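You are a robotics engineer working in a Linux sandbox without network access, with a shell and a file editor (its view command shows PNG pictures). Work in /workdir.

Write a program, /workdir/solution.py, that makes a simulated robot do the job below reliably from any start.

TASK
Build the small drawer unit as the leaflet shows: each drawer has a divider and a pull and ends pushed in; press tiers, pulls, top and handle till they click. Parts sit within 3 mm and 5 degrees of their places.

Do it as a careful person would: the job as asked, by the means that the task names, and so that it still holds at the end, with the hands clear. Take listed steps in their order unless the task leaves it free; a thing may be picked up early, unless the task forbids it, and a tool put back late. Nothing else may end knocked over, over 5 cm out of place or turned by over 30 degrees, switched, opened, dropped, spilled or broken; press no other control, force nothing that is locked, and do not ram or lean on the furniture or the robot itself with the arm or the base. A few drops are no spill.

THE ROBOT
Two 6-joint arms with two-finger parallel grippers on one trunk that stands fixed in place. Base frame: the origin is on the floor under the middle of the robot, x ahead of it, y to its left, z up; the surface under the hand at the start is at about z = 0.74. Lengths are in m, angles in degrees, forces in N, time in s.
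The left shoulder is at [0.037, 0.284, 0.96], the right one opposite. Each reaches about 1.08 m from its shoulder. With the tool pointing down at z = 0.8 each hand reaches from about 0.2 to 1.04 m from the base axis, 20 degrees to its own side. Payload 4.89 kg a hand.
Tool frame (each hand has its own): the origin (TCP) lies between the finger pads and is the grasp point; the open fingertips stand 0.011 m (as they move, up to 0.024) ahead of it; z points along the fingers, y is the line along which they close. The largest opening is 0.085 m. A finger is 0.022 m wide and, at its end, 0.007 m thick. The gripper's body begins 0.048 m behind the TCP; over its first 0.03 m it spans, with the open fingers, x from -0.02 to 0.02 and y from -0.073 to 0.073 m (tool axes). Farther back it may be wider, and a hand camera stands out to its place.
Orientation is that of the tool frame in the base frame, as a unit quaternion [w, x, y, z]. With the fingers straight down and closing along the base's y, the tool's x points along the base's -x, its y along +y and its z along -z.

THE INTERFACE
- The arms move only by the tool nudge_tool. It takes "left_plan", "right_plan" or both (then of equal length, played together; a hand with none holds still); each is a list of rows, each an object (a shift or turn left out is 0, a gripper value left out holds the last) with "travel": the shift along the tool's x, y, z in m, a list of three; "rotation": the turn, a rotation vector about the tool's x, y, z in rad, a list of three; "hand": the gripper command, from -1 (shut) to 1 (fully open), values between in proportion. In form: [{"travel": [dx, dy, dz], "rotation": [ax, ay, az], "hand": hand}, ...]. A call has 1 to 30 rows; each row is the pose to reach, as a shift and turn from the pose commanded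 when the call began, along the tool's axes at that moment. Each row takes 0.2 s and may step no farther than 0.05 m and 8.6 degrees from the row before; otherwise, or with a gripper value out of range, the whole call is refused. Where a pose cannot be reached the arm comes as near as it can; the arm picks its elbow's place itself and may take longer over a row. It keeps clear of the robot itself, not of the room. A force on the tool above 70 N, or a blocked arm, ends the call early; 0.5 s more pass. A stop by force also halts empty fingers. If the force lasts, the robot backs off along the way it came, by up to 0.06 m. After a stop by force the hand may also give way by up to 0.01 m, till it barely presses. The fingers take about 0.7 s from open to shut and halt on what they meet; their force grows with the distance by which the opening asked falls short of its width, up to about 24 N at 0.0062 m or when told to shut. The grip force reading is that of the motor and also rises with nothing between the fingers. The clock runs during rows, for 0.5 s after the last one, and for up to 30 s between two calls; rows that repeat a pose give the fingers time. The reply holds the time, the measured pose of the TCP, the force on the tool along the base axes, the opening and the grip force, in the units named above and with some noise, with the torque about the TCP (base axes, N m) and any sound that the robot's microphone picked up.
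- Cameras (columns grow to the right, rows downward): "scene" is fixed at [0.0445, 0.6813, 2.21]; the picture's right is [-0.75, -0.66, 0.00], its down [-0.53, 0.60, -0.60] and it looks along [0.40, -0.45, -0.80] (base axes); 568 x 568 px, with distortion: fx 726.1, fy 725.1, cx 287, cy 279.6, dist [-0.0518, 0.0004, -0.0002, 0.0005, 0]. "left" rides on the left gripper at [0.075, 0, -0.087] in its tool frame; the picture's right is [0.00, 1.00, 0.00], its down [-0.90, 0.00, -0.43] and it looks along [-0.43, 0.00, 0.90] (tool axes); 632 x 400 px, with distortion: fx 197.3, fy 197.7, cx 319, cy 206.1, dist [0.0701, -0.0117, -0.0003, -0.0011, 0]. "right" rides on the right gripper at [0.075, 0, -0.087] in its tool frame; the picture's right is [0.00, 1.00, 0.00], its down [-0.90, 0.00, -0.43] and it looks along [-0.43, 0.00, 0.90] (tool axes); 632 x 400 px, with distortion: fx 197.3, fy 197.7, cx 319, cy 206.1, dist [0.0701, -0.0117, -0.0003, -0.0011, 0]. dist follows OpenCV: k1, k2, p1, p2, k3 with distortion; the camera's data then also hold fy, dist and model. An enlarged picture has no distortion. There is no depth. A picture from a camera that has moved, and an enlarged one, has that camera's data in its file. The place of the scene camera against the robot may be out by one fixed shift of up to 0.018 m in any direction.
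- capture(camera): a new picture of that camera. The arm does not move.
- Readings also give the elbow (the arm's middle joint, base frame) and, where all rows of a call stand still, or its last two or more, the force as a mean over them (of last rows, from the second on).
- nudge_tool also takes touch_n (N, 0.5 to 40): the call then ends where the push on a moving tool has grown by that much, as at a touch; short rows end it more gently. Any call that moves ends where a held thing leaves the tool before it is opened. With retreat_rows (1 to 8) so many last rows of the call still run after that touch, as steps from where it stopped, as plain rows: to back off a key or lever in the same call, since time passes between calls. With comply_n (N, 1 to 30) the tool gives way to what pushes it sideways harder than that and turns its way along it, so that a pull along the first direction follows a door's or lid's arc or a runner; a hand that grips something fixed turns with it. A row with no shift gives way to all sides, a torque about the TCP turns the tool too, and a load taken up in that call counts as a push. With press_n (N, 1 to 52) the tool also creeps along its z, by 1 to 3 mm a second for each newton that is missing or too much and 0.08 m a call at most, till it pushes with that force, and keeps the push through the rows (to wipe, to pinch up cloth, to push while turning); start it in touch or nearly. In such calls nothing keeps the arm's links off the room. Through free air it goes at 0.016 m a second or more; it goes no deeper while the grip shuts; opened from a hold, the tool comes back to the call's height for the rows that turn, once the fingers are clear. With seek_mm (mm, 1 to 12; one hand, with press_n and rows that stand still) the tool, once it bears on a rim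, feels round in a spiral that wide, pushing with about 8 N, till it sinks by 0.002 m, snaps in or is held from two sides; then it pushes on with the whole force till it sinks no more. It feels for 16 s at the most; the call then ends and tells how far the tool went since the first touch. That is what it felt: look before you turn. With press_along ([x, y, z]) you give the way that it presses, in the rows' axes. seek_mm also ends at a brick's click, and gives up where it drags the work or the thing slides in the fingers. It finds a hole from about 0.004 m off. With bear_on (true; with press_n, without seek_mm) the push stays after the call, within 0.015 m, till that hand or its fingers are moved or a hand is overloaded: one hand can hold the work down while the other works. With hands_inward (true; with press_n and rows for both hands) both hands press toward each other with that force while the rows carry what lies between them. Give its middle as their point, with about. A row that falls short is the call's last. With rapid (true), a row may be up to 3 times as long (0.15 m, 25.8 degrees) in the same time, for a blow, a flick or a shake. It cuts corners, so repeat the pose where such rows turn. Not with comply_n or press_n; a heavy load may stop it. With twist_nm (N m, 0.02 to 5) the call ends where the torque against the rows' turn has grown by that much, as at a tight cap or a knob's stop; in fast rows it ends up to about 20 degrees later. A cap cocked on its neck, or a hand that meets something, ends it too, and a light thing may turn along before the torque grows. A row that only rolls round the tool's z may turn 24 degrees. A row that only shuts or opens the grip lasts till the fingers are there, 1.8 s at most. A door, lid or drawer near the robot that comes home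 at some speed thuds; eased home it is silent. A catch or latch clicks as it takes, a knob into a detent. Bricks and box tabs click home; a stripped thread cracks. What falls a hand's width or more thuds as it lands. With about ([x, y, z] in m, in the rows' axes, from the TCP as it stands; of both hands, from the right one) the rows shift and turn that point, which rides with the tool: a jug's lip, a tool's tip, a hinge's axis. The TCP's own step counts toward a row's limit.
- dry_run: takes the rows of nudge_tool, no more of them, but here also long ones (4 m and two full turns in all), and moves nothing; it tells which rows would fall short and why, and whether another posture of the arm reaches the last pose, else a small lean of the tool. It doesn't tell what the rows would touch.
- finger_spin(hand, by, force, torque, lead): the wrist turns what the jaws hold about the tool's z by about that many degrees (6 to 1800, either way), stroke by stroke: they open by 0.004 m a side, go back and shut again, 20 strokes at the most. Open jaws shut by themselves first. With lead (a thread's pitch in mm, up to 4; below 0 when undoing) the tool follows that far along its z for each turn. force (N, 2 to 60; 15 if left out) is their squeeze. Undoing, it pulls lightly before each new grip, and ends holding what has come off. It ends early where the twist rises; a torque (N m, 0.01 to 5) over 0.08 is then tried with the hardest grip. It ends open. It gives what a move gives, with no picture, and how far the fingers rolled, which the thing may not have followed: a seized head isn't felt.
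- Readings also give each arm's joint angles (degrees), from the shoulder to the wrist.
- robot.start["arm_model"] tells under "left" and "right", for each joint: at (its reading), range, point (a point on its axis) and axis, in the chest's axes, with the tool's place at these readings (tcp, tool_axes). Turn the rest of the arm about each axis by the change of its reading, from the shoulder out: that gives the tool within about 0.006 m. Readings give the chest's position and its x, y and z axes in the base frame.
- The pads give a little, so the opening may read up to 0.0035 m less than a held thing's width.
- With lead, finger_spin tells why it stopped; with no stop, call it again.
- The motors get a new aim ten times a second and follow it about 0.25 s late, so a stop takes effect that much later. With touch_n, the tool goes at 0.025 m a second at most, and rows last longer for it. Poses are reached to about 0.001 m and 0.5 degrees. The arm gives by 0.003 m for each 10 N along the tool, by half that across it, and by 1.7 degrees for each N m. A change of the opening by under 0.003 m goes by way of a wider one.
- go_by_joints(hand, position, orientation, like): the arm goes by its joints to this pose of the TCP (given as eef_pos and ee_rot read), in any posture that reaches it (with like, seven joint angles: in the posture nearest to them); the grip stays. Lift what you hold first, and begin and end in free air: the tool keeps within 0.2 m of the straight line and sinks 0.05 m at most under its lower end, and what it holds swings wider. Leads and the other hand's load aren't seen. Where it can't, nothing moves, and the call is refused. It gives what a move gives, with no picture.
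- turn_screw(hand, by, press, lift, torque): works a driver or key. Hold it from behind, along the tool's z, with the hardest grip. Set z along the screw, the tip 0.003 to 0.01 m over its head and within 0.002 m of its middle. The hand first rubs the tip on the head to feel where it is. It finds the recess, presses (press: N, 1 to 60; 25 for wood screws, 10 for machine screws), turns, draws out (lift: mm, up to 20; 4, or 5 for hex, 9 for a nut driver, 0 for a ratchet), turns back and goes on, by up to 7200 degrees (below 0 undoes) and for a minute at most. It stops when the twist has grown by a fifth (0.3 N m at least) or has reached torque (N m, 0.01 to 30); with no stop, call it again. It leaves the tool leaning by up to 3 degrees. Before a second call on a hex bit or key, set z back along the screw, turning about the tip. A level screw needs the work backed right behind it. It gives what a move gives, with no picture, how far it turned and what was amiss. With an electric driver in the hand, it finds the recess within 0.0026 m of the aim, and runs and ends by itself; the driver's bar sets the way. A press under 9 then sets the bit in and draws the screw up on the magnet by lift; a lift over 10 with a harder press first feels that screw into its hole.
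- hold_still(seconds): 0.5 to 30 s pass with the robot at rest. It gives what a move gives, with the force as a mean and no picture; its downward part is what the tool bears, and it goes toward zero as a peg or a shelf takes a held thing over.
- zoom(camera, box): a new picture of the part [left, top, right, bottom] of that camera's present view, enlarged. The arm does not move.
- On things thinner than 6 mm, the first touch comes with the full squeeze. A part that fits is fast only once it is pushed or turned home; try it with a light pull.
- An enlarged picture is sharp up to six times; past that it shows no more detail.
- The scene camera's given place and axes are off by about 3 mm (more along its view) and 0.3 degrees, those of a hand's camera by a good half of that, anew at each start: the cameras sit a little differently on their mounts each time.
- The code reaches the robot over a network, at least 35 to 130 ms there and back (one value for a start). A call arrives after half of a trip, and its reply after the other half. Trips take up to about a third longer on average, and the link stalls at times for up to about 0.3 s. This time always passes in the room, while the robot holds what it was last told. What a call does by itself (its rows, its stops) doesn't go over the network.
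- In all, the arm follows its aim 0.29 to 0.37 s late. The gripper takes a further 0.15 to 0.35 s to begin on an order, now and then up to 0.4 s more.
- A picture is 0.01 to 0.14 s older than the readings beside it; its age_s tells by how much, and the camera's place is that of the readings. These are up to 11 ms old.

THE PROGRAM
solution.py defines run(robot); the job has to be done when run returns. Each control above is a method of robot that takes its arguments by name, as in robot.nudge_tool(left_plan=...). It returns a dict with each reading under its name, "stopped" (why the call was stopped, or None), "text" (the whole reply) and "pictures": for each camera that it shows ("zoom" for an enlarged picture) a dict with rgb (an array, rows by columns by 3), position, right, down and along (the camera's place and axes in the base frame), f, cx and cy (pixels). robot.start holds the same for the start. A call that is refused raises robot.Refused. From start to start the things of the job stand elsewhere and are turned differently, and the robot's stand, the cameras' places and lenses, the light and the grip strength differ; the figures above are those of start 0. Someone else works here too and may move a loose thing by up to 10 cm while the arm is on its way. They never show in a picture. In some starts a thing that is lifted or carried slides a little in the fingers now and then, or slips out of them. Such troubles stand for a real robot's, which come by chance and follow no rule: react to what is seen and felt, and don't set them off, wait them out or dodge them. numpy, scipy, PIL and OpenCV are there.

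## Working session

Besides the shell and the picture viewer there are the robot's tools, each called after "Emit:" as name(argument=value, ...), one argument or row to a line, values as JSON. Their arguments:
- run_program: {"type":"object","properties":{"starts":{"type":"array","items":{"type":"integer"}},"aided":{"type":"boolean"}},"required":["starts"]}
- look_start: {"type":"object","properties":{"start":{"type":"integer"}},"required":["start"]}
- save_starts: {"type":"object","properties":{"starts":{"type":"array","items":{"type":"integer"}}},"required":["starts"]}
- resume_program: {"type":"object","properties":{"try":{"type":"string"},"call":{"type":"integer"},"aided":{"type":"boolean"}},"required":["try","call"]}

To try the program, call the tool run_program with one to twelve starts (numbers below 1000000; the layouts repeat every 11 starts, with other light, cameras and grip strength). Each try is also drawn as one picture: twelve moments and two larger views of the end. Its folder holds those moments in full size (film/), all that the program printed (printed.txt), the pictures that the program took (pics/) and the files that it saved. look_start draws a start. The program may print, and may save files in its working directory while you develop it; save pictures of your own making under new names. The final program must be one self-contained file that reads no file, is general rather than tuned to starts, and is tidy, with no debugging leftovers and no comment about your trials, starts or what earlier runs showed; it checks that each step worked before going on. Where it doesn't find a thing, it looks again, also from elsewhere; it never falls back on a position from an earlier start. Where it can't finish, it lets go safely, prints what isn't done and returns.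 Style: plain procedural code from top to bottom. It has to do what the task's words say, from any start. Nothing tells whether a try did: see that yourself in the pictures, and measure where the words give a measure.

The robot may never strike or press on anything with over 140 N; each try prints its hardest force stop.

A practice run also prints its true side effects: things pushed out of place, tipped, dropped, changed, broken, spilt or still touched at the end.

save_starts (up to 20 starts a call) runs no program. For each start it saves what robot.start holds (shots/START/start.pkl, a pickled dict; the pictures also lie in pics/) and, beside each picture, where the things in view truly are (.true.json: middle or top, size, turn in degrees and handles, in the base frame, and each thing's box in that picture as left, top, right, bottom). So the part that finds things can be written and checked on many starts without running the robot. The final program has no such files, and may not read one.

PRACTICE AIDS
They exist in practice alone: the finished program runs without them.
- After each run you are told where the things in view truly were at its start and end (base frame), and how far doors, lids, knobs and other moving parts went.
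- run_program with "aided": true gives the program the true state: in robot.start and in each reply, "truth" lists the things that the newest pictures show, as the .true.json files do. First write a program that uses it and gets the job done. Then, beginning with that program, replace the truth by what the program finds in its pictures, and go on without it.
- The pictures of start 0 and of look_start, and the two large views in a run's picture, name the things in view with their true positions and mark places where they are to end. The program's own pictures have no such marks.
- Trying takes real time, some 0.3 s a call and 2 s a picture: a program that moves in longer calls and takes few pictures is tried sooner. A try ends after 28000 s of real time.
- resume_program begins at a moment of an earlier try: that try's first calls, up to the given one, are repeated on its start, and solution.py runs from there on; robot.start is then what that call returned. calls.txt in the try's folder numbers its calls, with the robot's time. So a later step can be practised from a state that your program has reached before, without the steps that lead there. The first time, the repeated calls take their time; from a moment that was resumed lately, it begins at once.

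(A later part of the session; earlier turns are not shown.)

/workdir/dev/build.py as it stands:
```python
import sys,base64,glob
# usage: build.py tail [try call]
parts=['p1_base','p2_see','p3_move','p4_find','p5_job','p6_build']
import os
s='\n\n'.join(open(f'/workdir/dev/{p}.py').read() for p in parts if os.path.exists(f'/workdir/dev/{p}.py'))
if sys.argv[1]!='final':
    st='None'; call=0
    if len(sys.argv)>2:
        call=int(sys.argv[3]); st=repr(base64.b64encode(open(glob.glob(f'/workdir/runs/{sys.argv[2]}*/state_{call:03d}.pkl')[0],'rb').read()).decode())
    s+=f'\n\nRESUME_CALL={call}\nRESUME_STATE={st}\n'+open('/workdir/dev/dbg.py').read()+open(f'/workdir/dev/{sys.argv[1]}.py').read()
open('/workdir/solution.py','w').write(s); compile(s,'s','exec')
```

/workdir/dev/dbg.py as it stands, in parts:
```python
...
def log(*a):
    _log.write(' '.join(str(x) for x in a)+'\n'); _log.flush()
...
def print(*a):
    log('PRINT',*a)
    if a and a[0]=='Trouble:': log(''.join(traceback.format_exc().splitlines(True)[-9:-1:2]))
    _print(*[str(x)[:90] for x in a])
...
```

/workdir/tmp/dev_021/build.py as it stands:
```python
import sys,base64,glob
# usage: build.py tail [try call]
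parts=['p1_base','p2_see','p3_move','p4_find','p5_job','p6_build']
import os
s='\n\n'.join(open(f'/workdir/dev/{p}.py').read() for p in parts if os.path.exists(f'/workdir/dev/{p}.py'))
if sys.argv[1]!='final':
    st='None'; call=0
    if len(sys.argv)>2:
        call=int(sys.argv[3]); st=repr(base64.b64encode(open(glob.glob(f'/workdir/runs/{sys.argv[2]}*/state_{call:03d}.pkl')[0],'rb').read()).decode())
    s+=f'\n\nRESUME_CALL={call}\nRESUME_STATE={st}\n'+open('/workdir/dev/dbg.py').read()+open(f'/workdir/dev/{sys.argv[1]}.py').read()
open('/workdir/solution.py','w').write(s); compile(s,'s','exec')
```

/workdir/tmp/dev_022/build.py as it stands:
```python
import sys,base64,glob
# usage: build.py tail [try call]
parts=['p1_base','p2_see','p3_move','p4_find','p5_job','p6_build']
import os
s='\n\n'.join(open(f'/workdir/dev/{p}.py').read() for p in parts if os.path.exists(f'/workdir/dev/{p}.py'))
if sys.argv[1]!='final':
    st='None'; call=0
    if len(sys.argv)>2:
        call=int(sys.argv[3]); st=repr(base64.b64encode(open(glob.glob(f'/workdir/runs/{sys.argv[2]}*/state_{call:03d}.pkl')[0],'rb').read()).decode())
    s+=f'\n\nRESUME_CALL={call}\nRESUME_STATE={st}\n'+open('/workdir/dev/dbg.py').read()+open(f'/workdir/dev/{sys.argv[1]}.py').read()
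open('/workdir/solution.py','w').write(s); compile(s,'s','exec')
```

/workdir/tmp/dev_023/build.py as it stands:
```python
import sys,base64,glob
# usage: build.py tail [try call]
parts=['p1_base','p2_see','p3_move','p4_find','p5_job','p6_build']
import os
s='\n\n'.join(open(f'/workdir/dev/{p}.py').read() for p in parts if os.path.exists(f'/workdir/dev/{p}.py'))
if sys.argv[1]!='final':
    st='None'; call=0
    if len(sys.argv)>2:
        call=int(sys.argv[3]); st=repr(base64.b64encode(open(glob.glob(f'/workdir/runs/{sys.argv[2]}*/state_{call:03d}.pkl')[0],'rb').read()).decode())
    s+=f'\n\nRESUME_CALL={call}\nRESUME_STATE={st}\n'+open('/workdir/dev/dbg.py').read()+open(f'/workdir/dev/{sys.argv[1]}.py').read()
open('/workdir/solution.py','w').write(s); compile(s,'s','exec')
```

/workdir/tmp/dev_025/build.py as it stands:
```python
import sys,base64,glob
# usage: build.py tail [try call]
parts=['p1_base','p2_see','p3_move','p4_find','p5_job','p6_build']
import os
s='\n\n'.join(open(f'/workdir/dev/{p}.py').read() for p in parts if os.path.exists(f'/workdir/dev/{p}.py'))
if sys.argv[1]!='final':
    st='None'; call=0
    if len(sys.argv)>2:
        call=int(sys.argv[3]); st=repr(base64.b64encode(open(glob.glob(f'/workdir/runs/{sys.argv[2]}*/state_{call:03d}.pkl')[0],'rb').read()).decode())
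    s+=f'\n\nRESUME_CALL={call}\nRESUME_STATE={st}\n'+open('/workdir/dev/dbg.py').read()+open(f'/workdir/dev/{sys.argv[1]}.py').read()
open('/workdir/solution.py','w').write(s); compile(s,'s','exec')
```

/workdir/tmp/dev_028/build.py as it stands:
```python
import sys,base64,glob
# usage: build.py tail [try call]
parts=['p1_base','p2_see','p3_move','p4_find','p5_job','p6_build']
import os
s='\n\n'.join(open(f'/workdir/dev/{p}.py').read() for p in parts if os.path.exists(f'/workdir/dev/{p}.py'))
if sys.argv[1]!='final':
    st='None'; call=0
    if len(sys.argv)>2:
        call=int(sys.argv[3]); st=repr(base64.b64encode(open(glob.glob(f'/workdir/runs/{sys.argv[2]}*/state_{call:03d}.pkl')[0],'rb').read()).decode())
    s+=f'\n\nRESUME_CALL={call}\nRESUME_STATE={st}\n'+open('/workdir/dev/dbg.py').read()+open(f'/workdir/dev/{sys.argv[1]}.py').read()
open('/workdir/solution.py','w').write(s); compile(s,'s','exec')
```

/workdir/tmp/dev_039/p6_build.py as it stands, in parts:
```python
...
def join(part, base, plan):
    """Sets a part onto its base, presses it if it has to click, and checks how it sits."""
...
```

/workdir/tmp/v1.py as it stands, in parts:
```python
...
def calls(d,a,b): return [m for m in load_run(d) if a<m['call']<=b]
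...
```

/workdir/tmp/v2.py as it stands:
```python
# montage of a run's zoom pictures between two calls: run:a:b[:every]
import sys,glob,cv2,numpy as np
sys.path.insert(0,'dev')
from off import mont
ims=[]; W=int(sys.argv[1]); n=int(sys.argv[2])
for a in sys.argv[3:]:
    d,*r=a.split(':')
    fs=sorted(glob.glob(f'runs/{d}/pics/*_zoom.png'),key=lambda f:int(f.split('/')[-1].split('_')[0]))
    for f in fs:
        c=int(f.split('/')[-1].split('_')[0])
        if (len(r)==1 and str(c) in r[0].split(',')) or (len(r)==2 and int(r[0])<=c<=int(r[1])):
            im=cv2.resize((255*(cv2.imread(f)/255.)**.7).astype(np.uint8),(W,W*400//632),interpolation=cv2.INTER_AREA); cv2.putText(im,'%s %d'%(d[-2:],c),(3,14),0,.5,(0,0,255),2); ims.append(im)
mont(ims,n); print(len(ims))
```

View /workdir/tmp/b.png

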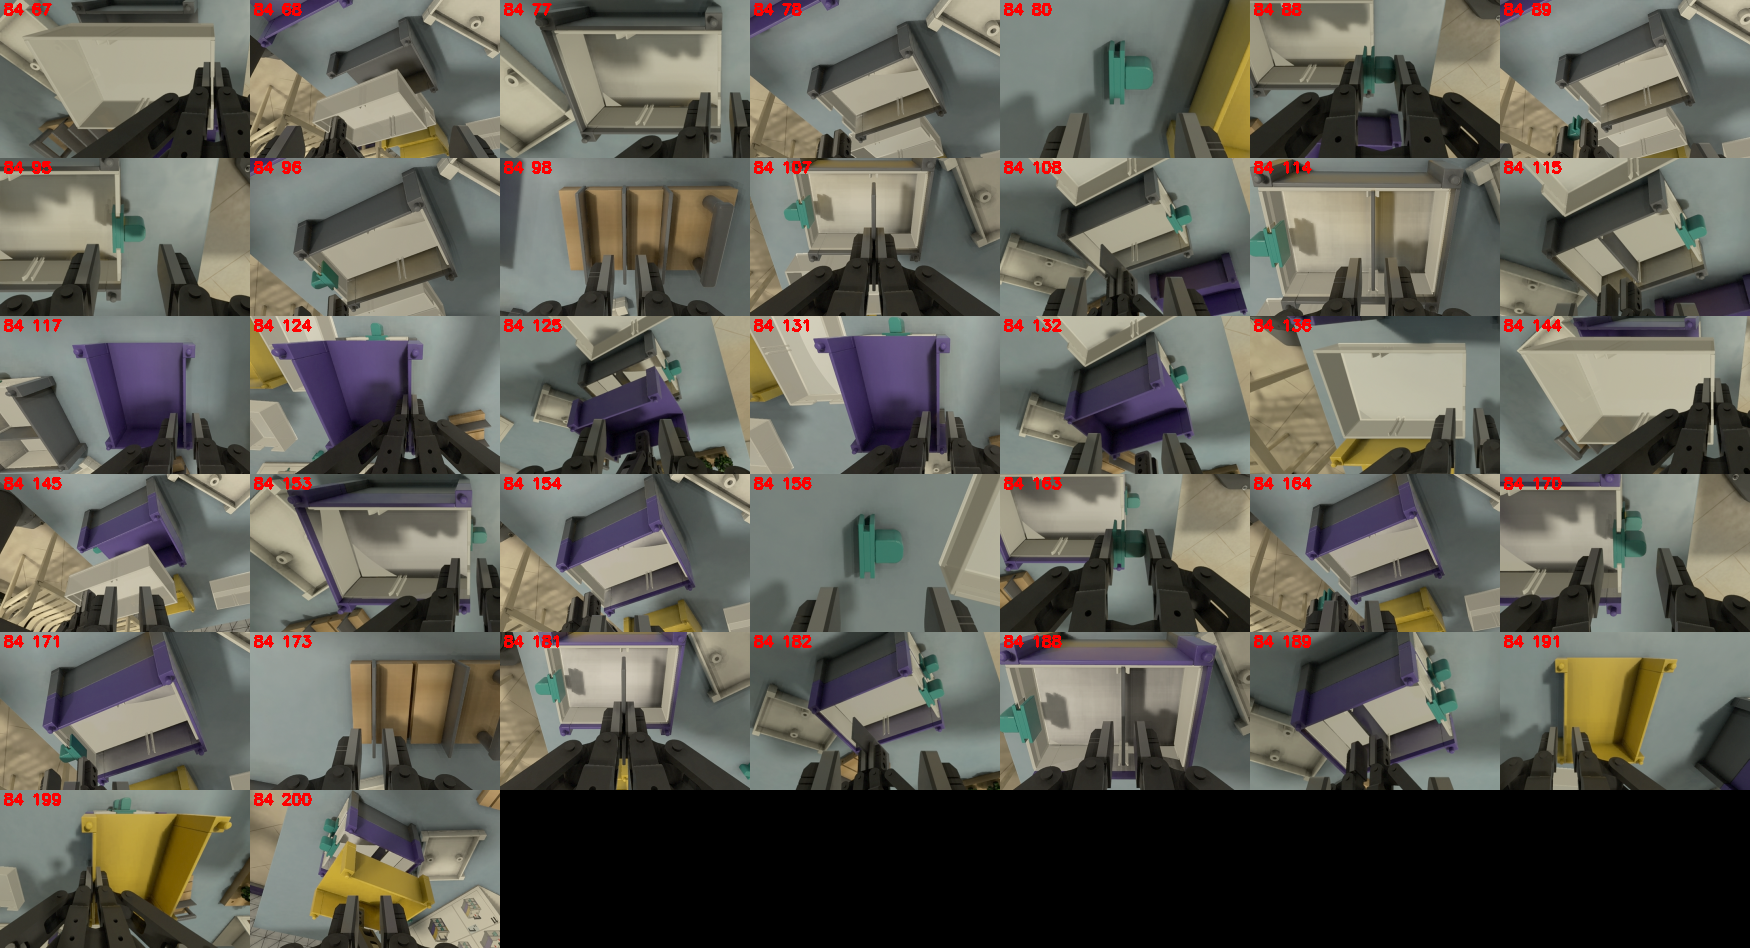

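```bash
cd /workdir && python - <<'E'
rows=[l.split() for l in open('runs/039_start85/calls.txt')]
p=0;out=[]
for r in rows:
    t=float(r[1]); out.append(f"{r[0]}{'Z' if r[3]=='zoom' else ':%.1f'%(t-p)}"); p=t
print(' '.join(out))
E
python tmp/v2.py 200 9 039_start85:60:356; cp tmp/a.png tmp/b.png; sed -n 368,440p dev/p1_base.py
```

```text
1:2.8 2Z 3Z 4:2.0 5Z 6Z 7:2.6 8Z 9Z 10:1.7 11Z 12Z 13:19.3 14Z 15Z 16:4.3 17Z 18Z 19:4.3 20Z 21Z 22:19.9 23:1.9 24Z 25:3.0 26:1.5 27:2.5 28:4.2 29Z 30:1.0 31:4.3 32:1.3 33:1.9 34Z 35:3.9 36Z 37:3.0 38:1.7 39:2.6 40:2.1 41Z 42:1.0 43:4.3 44:1.3 45:2.1 46Z 47:4.0 48Z 49:3.6 50:1.5 51:2.5 52:3.8 53:5.4 54:2.2 55Z 56Z 57:2.4 58:6.8 59:1.4 60:2.4 61:1.5 62:2.1 63Z 64Z 65:4.4 66Z 67:3.8 68:1.3 69:2.5 70:4.0 71:1.4 72Z 73Z 74:2.3 75:2.8 76:1.3 77:1.9 78Z 79Z 80:2.5 81Z 82:3.0 83:1.5 84:2.5 85:3.8 86:2.0 87:3.0 88Z 89Z 90:2.3 91:6.4 92:1.3 93:1.9 94Z 95Z 96:3.2 97Z 98:3.0 99:1.3 100:2.5 101:5.6 102:1.7 103Z 104Z 105:2.4 106:2.1 107:1.4 108:1.9 109Z 110Z 111:3.1 112:1.5 113:2.8 114:2.1 115:2.3 116Z 117Z 118:4.1 119Z 120:3.5 121:1.1 122:2.5 123:3.9 124:5.3 125:1.7 126:3.8 127Z 128Z 129:2.4 130:6.7 131:1.3 132:2.3 133:1.3 134:1.7 135Z 136Z 137:5.6 138:2.6 139Z 140:3.8 141:1.3 142:2.5 143:2.8 144:0.9 145:3.8 146:2.7 147:2.7 148Z 149Z 150:2.0 151Z 152Z 153:2.5 154Z 155Z 156:1.9 157Z 158Z 159:6.2 160Z 161:3.5 162Z 163:3.4 164Z 165:5.8 166:3.1 167Z 168:8.6 169Z 170:3.8 171:1.5 172:2.3 173:3.0 174:5.4 175:3.0 176Z 177Z 178:2.5 179:3.0 180:1.5 181:1.5 182Z 183Z 184:3.9 185:2.8 186Z 187:3.0 188:1.3 189:2.5 190:2.5 191:3.0 192Z 193Z 194:2.3 195:6.2 196:1.4 197:1.5 198Z 199Z 200:5.5 201Z 202:2.9 203:1.3 204:2.4 205:3.8 206:5.8 207:1.5 208:3.0 209Z 210Z 211:2.6 212:1.8 213:1.3 214:1.8 215Z 216Z 217:3.1 218:1.7 219:2.8 220:2.1 221:2.3 222Z 223Z 224:4.4 225Z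 226:3.6 227:1.5 228:2.3 229:4.6 230:3.8 231Z 232Z 233:2.6 234:6.7 235:1.3 236:2.3 237:1.7 238:1.8 239Z 240Z 241:6.5 242Z 243:3.8 244:1.3 245:2.5 246:5.8 247:1.4 248Z 249Z 250:2.7 251:2.0 252:1.7 253:1.1 254:2.0 255:1.7 256Z 257Z 258:1.7 259:2.1 260:1.7 261:1.1 262:2.0 263:1.8 264Z 265Z 266:1.7 267:2.0 268:1.7 269:1.1 270:2.9 271:1.3 272:1.5 273Z 274Z 275:3.5 276Z 277:2.9 278:1.3 279:2.4 280:3.8 281:2.7 282:3.0 283Z 284Z 285:2.3 286:6.4 287:1.3 288:1.6 289Z 290Z 291:5.0 292:5.1 293Z 294:3.6 295:1.3 296:2.3 297:6.8 298:4.5 299:3.1 300Z 301Z 302:2.4 303:1.6 304:1.7 305:0.9 306:1.5 307:1.5 308Z 309Z 310:3.2 311:2.1 312:2.8 313:2.1 314:2.3 315Z 316Z 317:4.4 318:4.7 319Z 320:2.9 321:2.0 322:2.3 323:3.0 324:3.8 325Z 326Z 327:2.3 328:1.7 329:1.3 330:2.0 331Z 332Z 333:1.9 334:2.8 335:2.1 336:2.3 337Z 338Z 339:4.1 340:3.5 341:3.8 342:3.9 343Z 344Z 345:2.4 346:1.9 347:3.2 348:2.7 349:3.7 350:3.6 351:3.7 352:3.9 353Z 354Z 355:4.1 356:3.8
82


def play(paths, opening=None, **options):
    """Takes each hand through its list of poses, one a row. Returns why it stopped early, or None.

    Rows count from the commanded pose, which is not reported: it is kept as the
    hand's aim and drawn toward the readings by as much as it is in doubt.
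    """
    count = max(len(path) for path in paths.values())
    count += count > 1 and not options
    paths = {hand: list(path) + [path[-1]] * (count - len(path)) for hand, path in paths.items()}
    done = 0
    while done < count:
        size = 1
        while size < min(30, count - done) and all(
                apart(world["aim"][hand], path[done + size])[1] < 170 for hand, path in paths.items()):
            size += 1
        plans = {}
        for hand, path in paths.items():
            steps = [unscrew(inverse(world["aim"][hand]) @ tool) for tool in path[done:done + size]]
            plans[hand + "_plan"] = [{"travel": step[:3].tolist(), "rotation": step[3:].tolist()} for step in steps]
            if opening is not None:
                plans[hand + "_plan"][0]["hand"] = float(2 * opening / FULL_OPENING - 1)
        note(world["robot"].nudge_tool(**plans, **options))
        stopped = world["reply"]["stopped"]
        astray = [hand for hand, path in paths.items()
                  if not follow_aim(hand, [world["aim"][hand]] + path[done:done + size], stopped, options)]
        if stopped or astray:
            return stopped or "the arm fell short"
        done += size
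    return None


def follow_aim(hand, path, stopped, options):
    """Updates a hand's aim after a call. Returns whether the aim is still known."""
    tool = tool_at(hand)
    aim = path[-1]
    if stopped and "lies on the row's line" in stopped:
        dense = [between(a, b, share) for a, b in zip(path, path[1:]) for share in np.linspace(0, 1, 9)]
        aim = min(dense, key=lambda point: np.linalg.norm(point[:3, 3] - tool[:3, 3]))
        stopped = None
    distance, angle = apart(aim, tool)
    loaded = np.linalg.norm(force_on(hand)) > 2.5
    if stopped or distance > (0.03 if loaded else 0.007) or angle > 3:
        world["aim"][hand], world["doubt"][hand] = tool, (2 * MM) ** 2
        return False
    if apart(path[0], aim)[0] > MM and not loaded and not (options and world["reply"]["stopped"]):
        last_step = max(apart(a, b)[0] for a, b in zip(path[-3:], path[-3:][1:]))
        doubt = world["doubt"][hand] + (0.15 * MM + 0.002 * apart(path[0], aim)[0]) ** 2
        trust = doubt / (doubt + (0.55 * MM + 0.05 * last_step) ** 2)
        aim, world["doubt"][hand] = between(aim, tool, trust), (1 - trust) * doubt
    world["aim"][hand] = aim
    return True


def straight(start, goal, step=0.04, degrees=7.5):
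    distance, angle = apart(start, goal)
    count = int(max(np.ceil(distance / step), np.ceil(angle / degrees), 1))
    return [between(start, goal, (k + 1) / count) for k in range(count)]


def go(hand, goal, step=0.04, **options):
    return play({hand: straight(world["aim"][hand], goal, step)}, **options)


def set_fingers(hand, opening):
    return play({hand: [world["aim"][hand]]}, opening=opening)


def tool_axes(yaw, tilt=0.0):
    """Fingers down, turned by yaw and then tipped away from the camera's side by tilt."""
    return turn(UP, yaw) @ turn((0, -1, 0), tilt) @ DOWN
```

View /workdir/tmp/b.png

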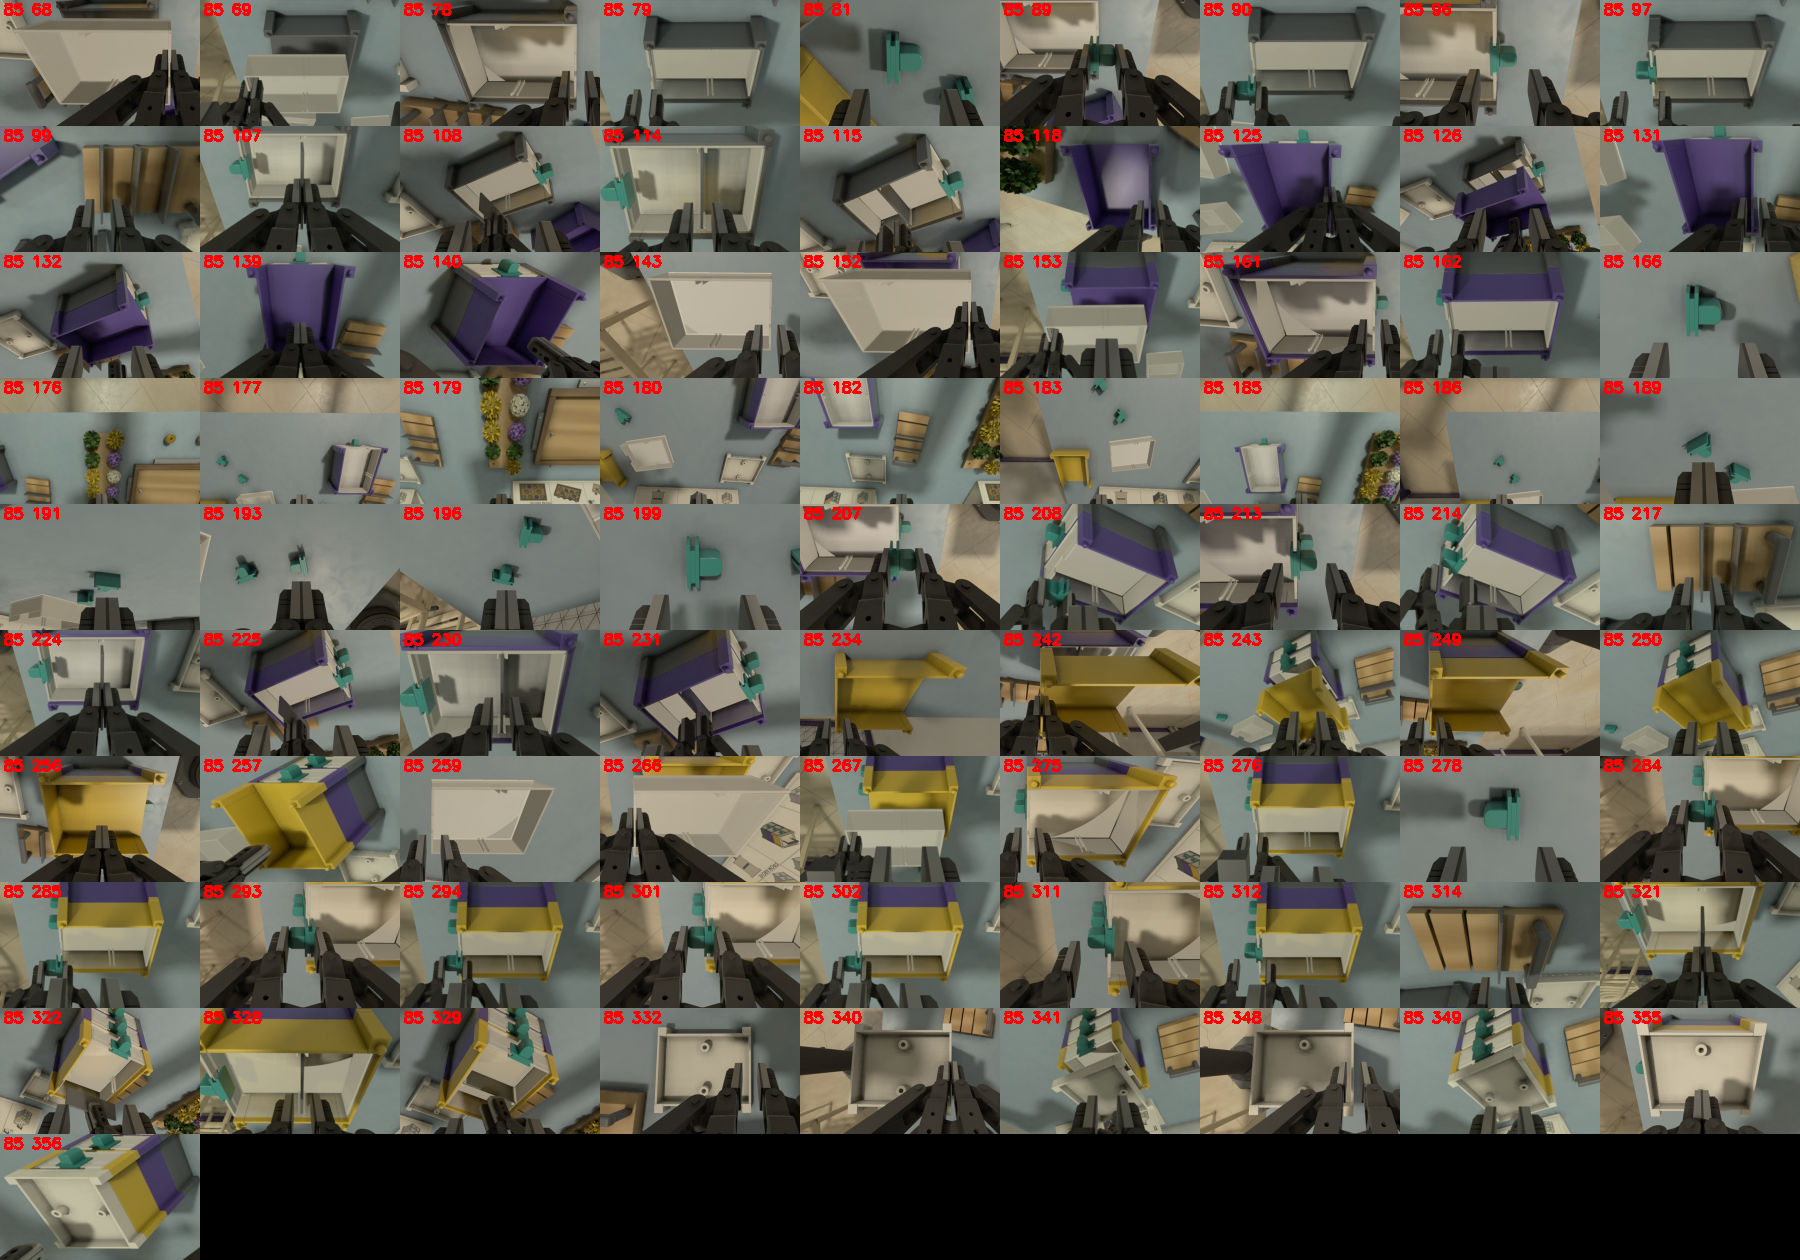

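```bash
cd /workdir && python - <<'E'
import glob,re,collections
for f in sorted(glob.glob('runs/03[0-8]_*/log.txt')):
    L=open(f).read().split('\n')
    for i,l in enumerate(L):
        if l.startswith('>> press'):
            seq=[]
            for m in L[i+1:i+16]:
                if m.startswith('<< inspect'): break
                g=re.search(r'F\[([-\d.]+), ([-\d.]+), ([-\d.]+)\]',m)
                if m.startswith('#') and g: seq.append((float(g[3]),'S' if 'snap' in m else 'P' if 'pop' in m else ''))
            print(f.split('/')[1],l[9:14],' '.join('%.1f%s'%s for s in seq[-4:-1]),end=' | ')
    print()
E
grep -h -o "heard:.*" runs/03*/log.txt | sort | uniq -c | sort -rn | head -20; python dev/build.py full
```

```text
030_start39 purpl -0.6 -0.1 4.3S | 030_start39 yello 0.1 0.6 5.9S | 030_start39 top t -0.2 4.4 8.2S | 
030_start40 yello 0.3 3.8 7.4S | 030_start40 top t 0.7 4.3 8.4S | 

030_start46 purpl 0.5 0.6 4.5S | 
030_start49 purpl 0.2 -0.4 3.9S | 030_start49 yello -0.6 -0.4 4.6S | 
030_start51 yello 0.4 0.3 6.1S | 030_start51 top t -0.2 0.0 5.7S | 
030_start52 purpl 0.3 0.2 2.8S | 030_start52 yello 0.3 1.2 5.9S | 030_start52 top t -0.5 0.9 4.4S | 
030_start53 purpl 0.6 -0.4 4.7S | 030_start53 top t 0.2 4.1 7.7S | 
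031_start39 purpl -0.1 -0.5 5.0S | 031_start39 yello -0.1 -0.6 5.6S | 
031_start40 purpl -0.2 0.2 7.6S | 

031_start42 yello 0.9 -0.2 5.2S | 031_start42 top t -0.4 -0.2 5.5S | 

031_start45 yello -0.2 1.3 3.3S | 031_start45 top t -0.3 0.9 6.1S | 
031_start46 purpl 0.5 -1.2 3.6S | 031_start46 yello 0.4 1.0 4.0S | 031_start46 top t -0.2 -0.3 3.4S | 
031_start49 purpl -0.4 3.6 8.6S | 
032_start39 purpl 0.3 0.0 4.2S | 032_start39 yello -0.1 -0.1 4.0S | 032_start39 top t 0.5 0.2 3.9S | 
032_start40 purpl -1.5 0.1 5.4S | 032_start40 top t -0.2 -0.6 3.8S | 
032_start41 top t -0.4 2.2 8.0S | 
032_start42 purpl -0.3 0.8 6.7S | 032_start42 top t -0.3 -0.3 4.0S | 
032_start43 purpl 0.9 3.5 7.7S | 032_start43 yello -0.2 3.8 8.0S | 
032_start46 purpl 0.2 0.6 4.3S | 032_start46 handl 8.8 16.4 25.4 | 
032_start48 yello 0.2 -0.5 2.4S | 032_start48 top t -0.2 -0.4 5.0S | 
032_start49 purpl -0.6 -0.5 2.9S | 032_start49 top t 0.0 0.0 3.4S | 


035_start56 purpl 0.2 0.4 3.6S | 035_start56 top t -0.4 3.8 7.5S | 035_start56 handl -0.4 3.4 8.0S | 
035_start59 top t -0.6 4.2 8.1S | 035_start59 handl 0.3 0.5 2.8S | 
035_start60 purpl -0.2 -1.2 2.5S | 035_start60 yello 1.0 -0.3 3.8S | 035_start60 top t -0.1 3.3 7.4S | 035_start60 handl 0.9 2.3 7.3S | 
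035_start64 purpl -0.4 4.9 7.2S | 035_start64 yello -0.1 2.4 5.4S | 035_start64 top t -0.5 3.3 6.0S | 035_start64 handl 0.1 2.2 5.9S | 
035_start66 handl 0.1 0.4 3.3S | 
035_start67 purpl 0.3 0.0 4.2S | 035_start67 pull  0.4 -0.2 6.4S | 035_start67 top t -0.1 0.4 3.7S | 035_start67 handl 0.6 0.8 4.7S | 
035_start68 yello -0.6 0.4 3.5S | 035_start68 top t -0.1 3.3 8.3S | 035_start68 handl -0.9 3.4 6.1S | 
035_start69 purpl 0.4 0.5 6.1S | 035_start69 top t -0.8 -0.2 5.0S | 035_start69 handl 0.7 0.4 7.0S | 
035_start70 purpl 0.4 -0.1 3.1S | 035_start70 top t -0.2 -0.5 4.0S | 035_start70 handl 1.1 0.5 4.0S | 
035_start71 yello -0.5 3.0 7.1S | 035_start71 top t -0.1 2.0 6.7S | 035_start71 handl 0.8 1.6 6.6S | 
035_start72 purpl 0.0 -0.7 6.2S | 035_start72 yello -0.9 0.0 4.5S | 035_start72 top t -0.6 4.1 7.8S | 035_start72 handl -0.6 0.2 3.4S | 
035_start73 top t 0.4 2.2 6.0S | 035_start73 handl -0.2 0.8 2.1S | 
036_start54 yello 0.5 -0.7 4.1S | 036_start54 top t 0.6 -0.9 2.5S | 036_start54 handl 0.1 -0.3 4.7S | 
036_start55 purpl 0.2 0.2 7.5S | 036_start55 handl 0.8 -0.1 3.8S | 
036_start57 purpl 0.0 -0.2 5.4S | 036_start57 handl 0.2 0.0 5.7S | 
036_start58 purpl 0.8 -0.1 6.8S | 036_start58 top t 0.1 0.7 4.2S | 036_start58 handl -0.1 1.1 4.1S | 
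036_start61 yello -1.2 -0.2 4.4S | 036_start61 top t 0.3 2.7 7.5S | 
036_start62 top t 0.4 1.4 2.5S | 
036_start63 purpl -0.5 0.1 6.2S | 036_start63 yello 0.1 -0.3 3.8S | 036_start63 top t -0.7 0.9 3.2S | 036_start63 handl -1.0 0.8 4.9S | 
036_start64 purpl 0.6 0.5 4.0S | 036_start64 yello 0.0 4.0 8.5S | 036_start64 top t 0.3 3.5 7.2S | 036_start64 handl 1.2 -0.9 2.2S | 
036_start67 purpl 0.1 0.0 4.2S | 036_start67 top t -0.1 2.9 8.7S | 036_start67 handl 0.6 2.3 9.6S | 
036_start69 yello -0.3 -0.6 6.2S | 036_start69 top t -1.0 1.0 5.2S | 036_start69 handl 0.0 2.9 10.1S | 
036_start70 top t 0.1 -0.3 3.5S | 036_start70 handl 0.1 -0.2 2.4S | 
036_start71 purpl 1.3 2.3 8.6S | 036_start71 yello 0.0 3.4 8.2S | 036_start71 top t -0.3 -0.7 3.7S | 036_start71 handl -0.5 0.8 3.5S | 
037_start42 purpl 1.0 0.9 3.8S | 037_start42 top t 0.0 0.0 4.3S | 037_start42 handl -0.5 -0.1 2.5S | 
037_start43 yello -0.3 4.8 6.8S | 037_start43 top t 0.2 4.1 7.7S | 037_start43 handl -0.3 -0.4 4.3S | 
037_start44 purpl -0.4 0.4 5.7S | 037_start44 yello 0.2 0.0 5.9S | 037_start44 handl 0.1 0.6 3.6S | 
037_start45 yello -0.6 0.3 3.9S | 037_start45 top t 0.0 0.3 5.3S | 037_start45 handl -0.5 -0.3 3.9S | 
037_start46 purpl -0.1 -0.3 5.0S | 037_start46 handl 0.4 0.3 4.5S | 
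037_start47 purpl 0.8 0.7 5.4S | 037_start47 top t 0.6 0.1 4.3S | 037_start47 handl 0.2 0.3 4.0S | 
037_start48 purpl 1.1 0.6 4.1S | 037_start48 top t -0.3 0.6 5.3S | 037_start48 handl 0.3 -0.1 5.3S | 
037_start49 purpl 0.6 0.2 4.0S | 037_start49 yello 0.2 4.0 8.2S | 037_start49 top t 0.7 -0.8 4.5S | 037_start49 handl 0.1 -0.1 3.6S | 
037_start50 purpl 1.5 0.5 5.9S | 037_start50 yello 0.0 0.4 4.6S | 037_start50 top t -0.4 0.3 5.2S | 
037_start51 top t 0.0 0.5 6.3S | 037_start51 handl 0.5 0.8 7.2S | 
037_start52 yello 0.7 0.2 3.8S | 037_start52 top t -0.4 -0.2 3.8S | 037_start52 handl -0.2 -0.3 4.4S | 
037_start53 purpl 0.5 0.0 5.0S | 037_start53 yello -0.3 2.9 7.5S | 037_start53 top t -0.1 0.2 3.2S | 037_start53 handl -0.8 3.5 7.8S | 


    395 heard: snap
     31 heard: thud
      5 heard: pop
      2 heard: snap, snap
      1 heard: thud, thud, thud
      1 heard: snap, pop
```

Emit:
run_program(
  starts=[85],
)

```text
start 85: the program ran to its end; ended at 620 s after 302 calls; force stops 0; side effects: none; picture: runs/040_start85/film.png
truly, at the start (base frame, m): grey tier middle [0.896, -0.17, 0.765], turned -91.0 degrees; frosted drawer middle [0.737, -0.243, 0.758], turned 80.0 degrees; drawer divider middle [0.865, 0.135, 0.761], turned -99.0 degrees; frosted drawer middle [0.713, -0.485, 0.758], turned 174.0 degrees; drawer divider middle [0.9, 0.13, 0.761], turned -99.0 degrees; frosted drawer middle [0.952, -0.324, 0.758], turned 8.0 degrees; drawer divider middle [0.934, 0.124, 0.761], turned -99.0 degrees; purple tier middle [0.742, 0.206, 0.765], turned 113.0 degrees; yellow tier middle [0.754, -0.026, 0.765], turned 80.0 degrees; top tray middle [1.015, -0.015, 0.748], turned -5.0 degrees; carry handle middle [0.971, 0.119,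 0.767], turned -99.0 degrees; drawer pull middle [0.875, -0.47, 0.749], turned 69.0 degrees; drawer pull middle [0.886, -0.524, 0.749], turned -125.0 degrees; drawer pull middle [0.85, -0.368, 0.749], turned 53.0 degrees; boxwood sprig middle [0.717, 0.337, 0.771], turned -90.0 degrees; boxwood sprig middle [0.771, 0.337, 0.771], turned -90.0 degrees
truly, at the end (base frame, m): grey tier middle [0.798, -0.005, 0.765], turned -90.0 degrees; frosted drawer middle [0.797, -0.005, 0.805], turned -90.0 degrees; drawer divider middle [0.808, -0.005, 0.761], turned -90.0 degrees; frosted drawer middle [0.796, -0.005, 0.761], turned -90.0 degrees; drawer divider middle [0.809, -0.005, 0.805], turned -90.0 degrees; frosted drawer middle [0.797, -0.005, 0.849], turned -90.0 degrees; drawer divider middle [0.809, -0.005, 0.849], turned -90.0 degrees; purple tier middle [0.798, -0.005, 0.809], turned -90.0 degrees; yellow tier middle [0.798, -0.005, 0.853], turned -90.0 degrees; top tray middle [0.798, -0.005, 0.881], turned 90.0 degrees; carry handle middle [0.798, -0.005, 0.897], turned -90.0 degrees; drawer pull middle [0.727, -0.005, 0.814], turned -90.0 degrees; drawer pull middle [0.727, -0.005, 0.77], turned -90.0 degrees; drawer pull middle [0.727, -0.004, 0.859], turned -91.0 degrees; yellow grass sprig middle [0.717, 0.403, 0.771], turned -90.0 degrees; boxwood sprig middle [0.717, 0.337, 0.771], turned -90.0 degrees
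Done.
```

```bash
cd /workdir; for f in $(grep -l "pop" runs/0[234]*/log.txt); do echo "== $f"; grep -n -E "heard:|>> advance|>> press|PRINT" $f | grep -B3 -A4 pop | cut -c1-200; done | head -90; grep -n -E "heard|>> press" runs/040_start85/log.txt | cut -c1-170
```

```text
== runs/020_start11/log.txt
292:#188 t430.5 l[2] [803.5, -2.0, 870.4] F[-0.2, 0.6, 3.4] o2.9 {'press_n': 8, 'seek_mm': 4, 'press_along': [0.4183902349834496, 0.0029314232789378336, 0.9082626371419523]} STOP:stopped in row 2 (lef
302:>> advance drawer
329:>> advance pull
348:#223 t522.9 r[2] [668.6, -22.2, 887.4] F[0.0, -0.2, 7.9] o24.1 {'press_n': 8, 'seek_mm': 4, 'press_along': [0.3428537117466926, -0.01654824570181937, 0.9392430398494885]}  heard: pop
362:#229 t532.2 r[2] [673.1, -18.7, 885.5] F[-0.7, -0.3, 5.4] o24.1 {'press_n': 8, 'seek_mm': 4, 'press_along': [0.36661245139607657, -0.013886835280154441, 0.9302701039414635]} STOP:stopped in row 2 
373:PRINT Trouble: the pull 3 is not seen on its seat
396:>> advance pull
414:#262 t605.9 r[2] [663.6, -11.2, 875.3] F[-0.3, 0.1, 3.1] o24.1 {'press_n': 8, 'seek_mm': 4, 'press_along': [0.00847030150477703, -0.002856729045243197, 0.999960045747619]} STOP:stopped in row 2 (r
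427:>> advance divider
457:>> advance top tray
473:#297 t681.3 l[2] [722.6, 38.1, 900.0] F[-0.9, 0.2, 6.0] o2.9 {'press_n': 8, 'seek_mm': 4, 'press_along': [-0.001993978066241272, 0.0020059779342427243, 0.9999960000439999]} STOP:stopped in row 2 (
483:>> advance handle
526:#327 t736.9 l[2] [746.1, -11.2, 926.1] F[-0.4, 0.1, 6.5] o12.1 {'press_n': 8, 'seek_mm': 4, 'press_along': [0.009816004842082978, -0.009969816883768039, 0.999902119609837]} STOP:stopped in row 2 (
571:PRINT Done. 
== runs/021_start20/log.txt
399:#259 t640.1 r[11] [664.7, -41.3, 877.0] F[-0.4, -0.8, 2.1] o23.9 {'touch_n': 3} STOP:stopped in row 11 (right hand): the force on the tool changed by as much as was asked; the commanded pose now  
408:>> advance divider
434:>> advance top tray
457:#295 t729.6 r[2] [799.8, -41.1, 901.2] F[-0.2, 0.0, 7.0] o3.0 {'press_n': 8, 'seek_mm': 4}  heard: pop
461:PRINT Trouble: the hand could not draw back from the top tray
491:>> advance top tray
519:>> press top tray
523:#347 t858.0 r[7] [731.3, -41.5, 899.2] F[1.5, -1.8, 3.7] o0.0   heard: snap
== runs/028_start10/log.txt
1072:>> advance handle
1079:PRINT Trouble: the handle has been moved
1099:>> advance handle
1108:#694 t1892.7 r[1] [712.2, -52.2, 912.6] F[0.2, -0.2, 3.9] o0.2  STOP:stopped in row 1 (right hand): the held thing left the tool; the commanded pose is now the measured one heard: pop
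1110:PRINT Trouble: the fingers did not close on the handle
1131:>> advance handle
1138:PRINT Trouble: the fingers met something on their way to the handle
1159:>> advance handle
== runs/028_start4/log.txt
706:>> advance drawer
734:>> advance pull
755:#438 t1135.5 r[10] [675.5, -36.6, 875.0] F[0.4, -0.3, 0.1] o24.1 {'touch_n': 3} STOP:stopped in row 10 (right hand): the force on the tool changed by as much as was asked; the commanded pose now  
757:#439 t1136.8 r[1] [675.5, -36.7, 874.9] F[-0.0, 0.2, -0.0] o35.1   heard: pop
763:>> press pull 2
766:#445 t1145.7 r[7] [681.8, -34.6, 891.3] F[1.3, 0.1, 4.6] o0.0   heard: snap
773:>> advance divider
782:PRINT DROP divider 3 0
== runs/032_start46/log.txt
727:PRINT DROP handle [900.0, 150.0, 739.9, -0.0, -0.0, -150.0]
733:PRINT Trouble: drill
767:>> advance handle
788:#496 t1034.6 l[7] [794.0, -40.3, 913.0] F[-0.2, 0.8, 0.2] o73.0 {'touch_n': 9} STOP:stopped in row 7 (left hand): the force on the tool changed by as much as was asked; the commanded pose now li h
795:>> press handle
807:PRINT Trouble: the handle does not sit right
827:>> advance handle
842:PRINT Trouble: the top tray is not where it was
--
921:PRINT Trouble: no handle is to be seen
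990:>> advance handle
991:PRINT Trouble: no handle is to be seen
1029:#693 t1399.5 r[12] [812.3, -194.1, 873.5] F[4.8, 1.5, 30.5] o79.8   heard: pop
1061:>> advance handle
1062:PRINT Trouble: no handle is to be seen
1070:PRINT Not done: handle, pushing the drawers in
== runs/033_start44/log.txt
130:#84 t160.7 l[6] [740.1, -20.0, 855.2] F[-0.4, -0.5, 5.1] o0.0   heard: snap, snap
163:#112 t204.5 l[7] [740.6, -18.6, 899.2] F[-1.7, 0.9, 7.3] o0.0   heard: snap
192:#135 t242.4 l[7] [739.6, -18.5, 941.8] F[-2.1, 0.1, 8.4] o0.2   heard: snap
240:#183 t314.2 l[3] [738.9, -18.7, 916.2] F[-0.3, 0.2, -0.6] o72.8   heard: pop
251:#194 t331.4 l[7] [739.5, -18.3, 941.5] F[-1.3, -0.2, 6.4] o0.2   heard: snap
257:#200 t338.5 l[4] [739.8, -18.7, 941.2] F[-5.2, 2.9, 29.0] o0.2   heard: pop
== runs/033_start47/log.txt
131:#85 t168.2 l[7] [702.1, 31.4, 855.0] F[-1.4, 0.9, 6.9] o0.0   heard: snap, snap
164:#113 t213.3 l[7] [701.8, 31.6, 899.1] F[-1.5, 1.0, 9.5] o0.0   heard: snap
191:#135 t249.6 l[7] [701.3, 31.1, 941.6] F[-2.5, -1.0, 9.2] o0.0   heard: snap
214:#158 t283.4 l[4] [701.9, 30.7, 941.5] F[-6.6, 3.9, 32.8] o0.3   heard: pop
== runs/035_start67/log.txt
316:>> advance drawer
344:>> advance pull
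365:#227 t476.5 r[10] [675.9, -14.4, 878.1] F[-0.1, -0.8, -0.1] o23.9 {'touch_n': 3} STOP:stopped in row 10 (right hand): the force on the tool changed by as much as was asked; the commanded pose now 
367:#228 t477.8 r[1] [675.8, -14.4, 878.2] F[-0.1, -0.1, -0.2] o35.5   heard: pop
378:>> press pull 3
381:#234 t486.7 r[7] [682.4, -20.1, 891.1] F[0.9, -0.5, 6.4] o0.0   heard: snap
388:>> advance divider
414:>> advance top tray
122:#75 t159.8 r[10] [722.0, -1.3, 788.0] F[0.0, 0.6, -0.1] o24.5 {'touch_n': 3} STOP:stopped in row 10 (right hand): the force on the tool changed by as much as was aske
180:>> press purple tier
184:#114 t229.0 l[7] [793.5, -1.8, 811.0] F[-1.9, -0.2, 6.4] o0.3   heard: snap
236:#149 t305.5 r[10] [723.5, -2.3, 832.7] F[-0.3, 0.4, 0.1] o23.9 {'touch_n': 3} STOP:stopped in row 10 (right hand): the force on the tool changed by as much as was ask
291:#183 t372.2 r[4] [858.4, -10.3, 872.0] F[-0.3, 1.6, 2.7] o3.0 {'touch_n': 8}  heard: snap
343:#217 t443.1 r[11] [723.5, -4.8, 883.3] F[-0.7, 0.5, 1.2] o23.7 {'touch_n': 3} STOP:stopped in row 11 (right hand): the force on the tool changed by as much as was ask
403:>> press top tray
407:#259 t527.7 r[7] [793.3, -5.1, 899.4] F[-0.3, -0.3, 3.7] o0.0   heard: snap
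435:>> press handle
438:#281 t567.8 l[7] [793.3, -5.0, 941.7] F[-0.7, -1.1, 4.4] o0.2   heard: snap
```

```bash
cd /workdir && ls runs/039_start85/pics/*zoom.png | tail -14 | xargs -n1 basename | tr '\n' ' '; python tmp/v2.py 420 4 039_start85:348:420; cp tmp/a.png tmp/b.png
```

```text
349_zoom.png 355_zoom.png 356_zoom.png 360_zoom.png 366_zoom.png 367_zoom.png 372_zoom.png 373_zoom.png 378_zoom.png 379_zoom.png 385_zoom.png 386_zoom.png 396_zoom.png 397_zoom.png 15
```

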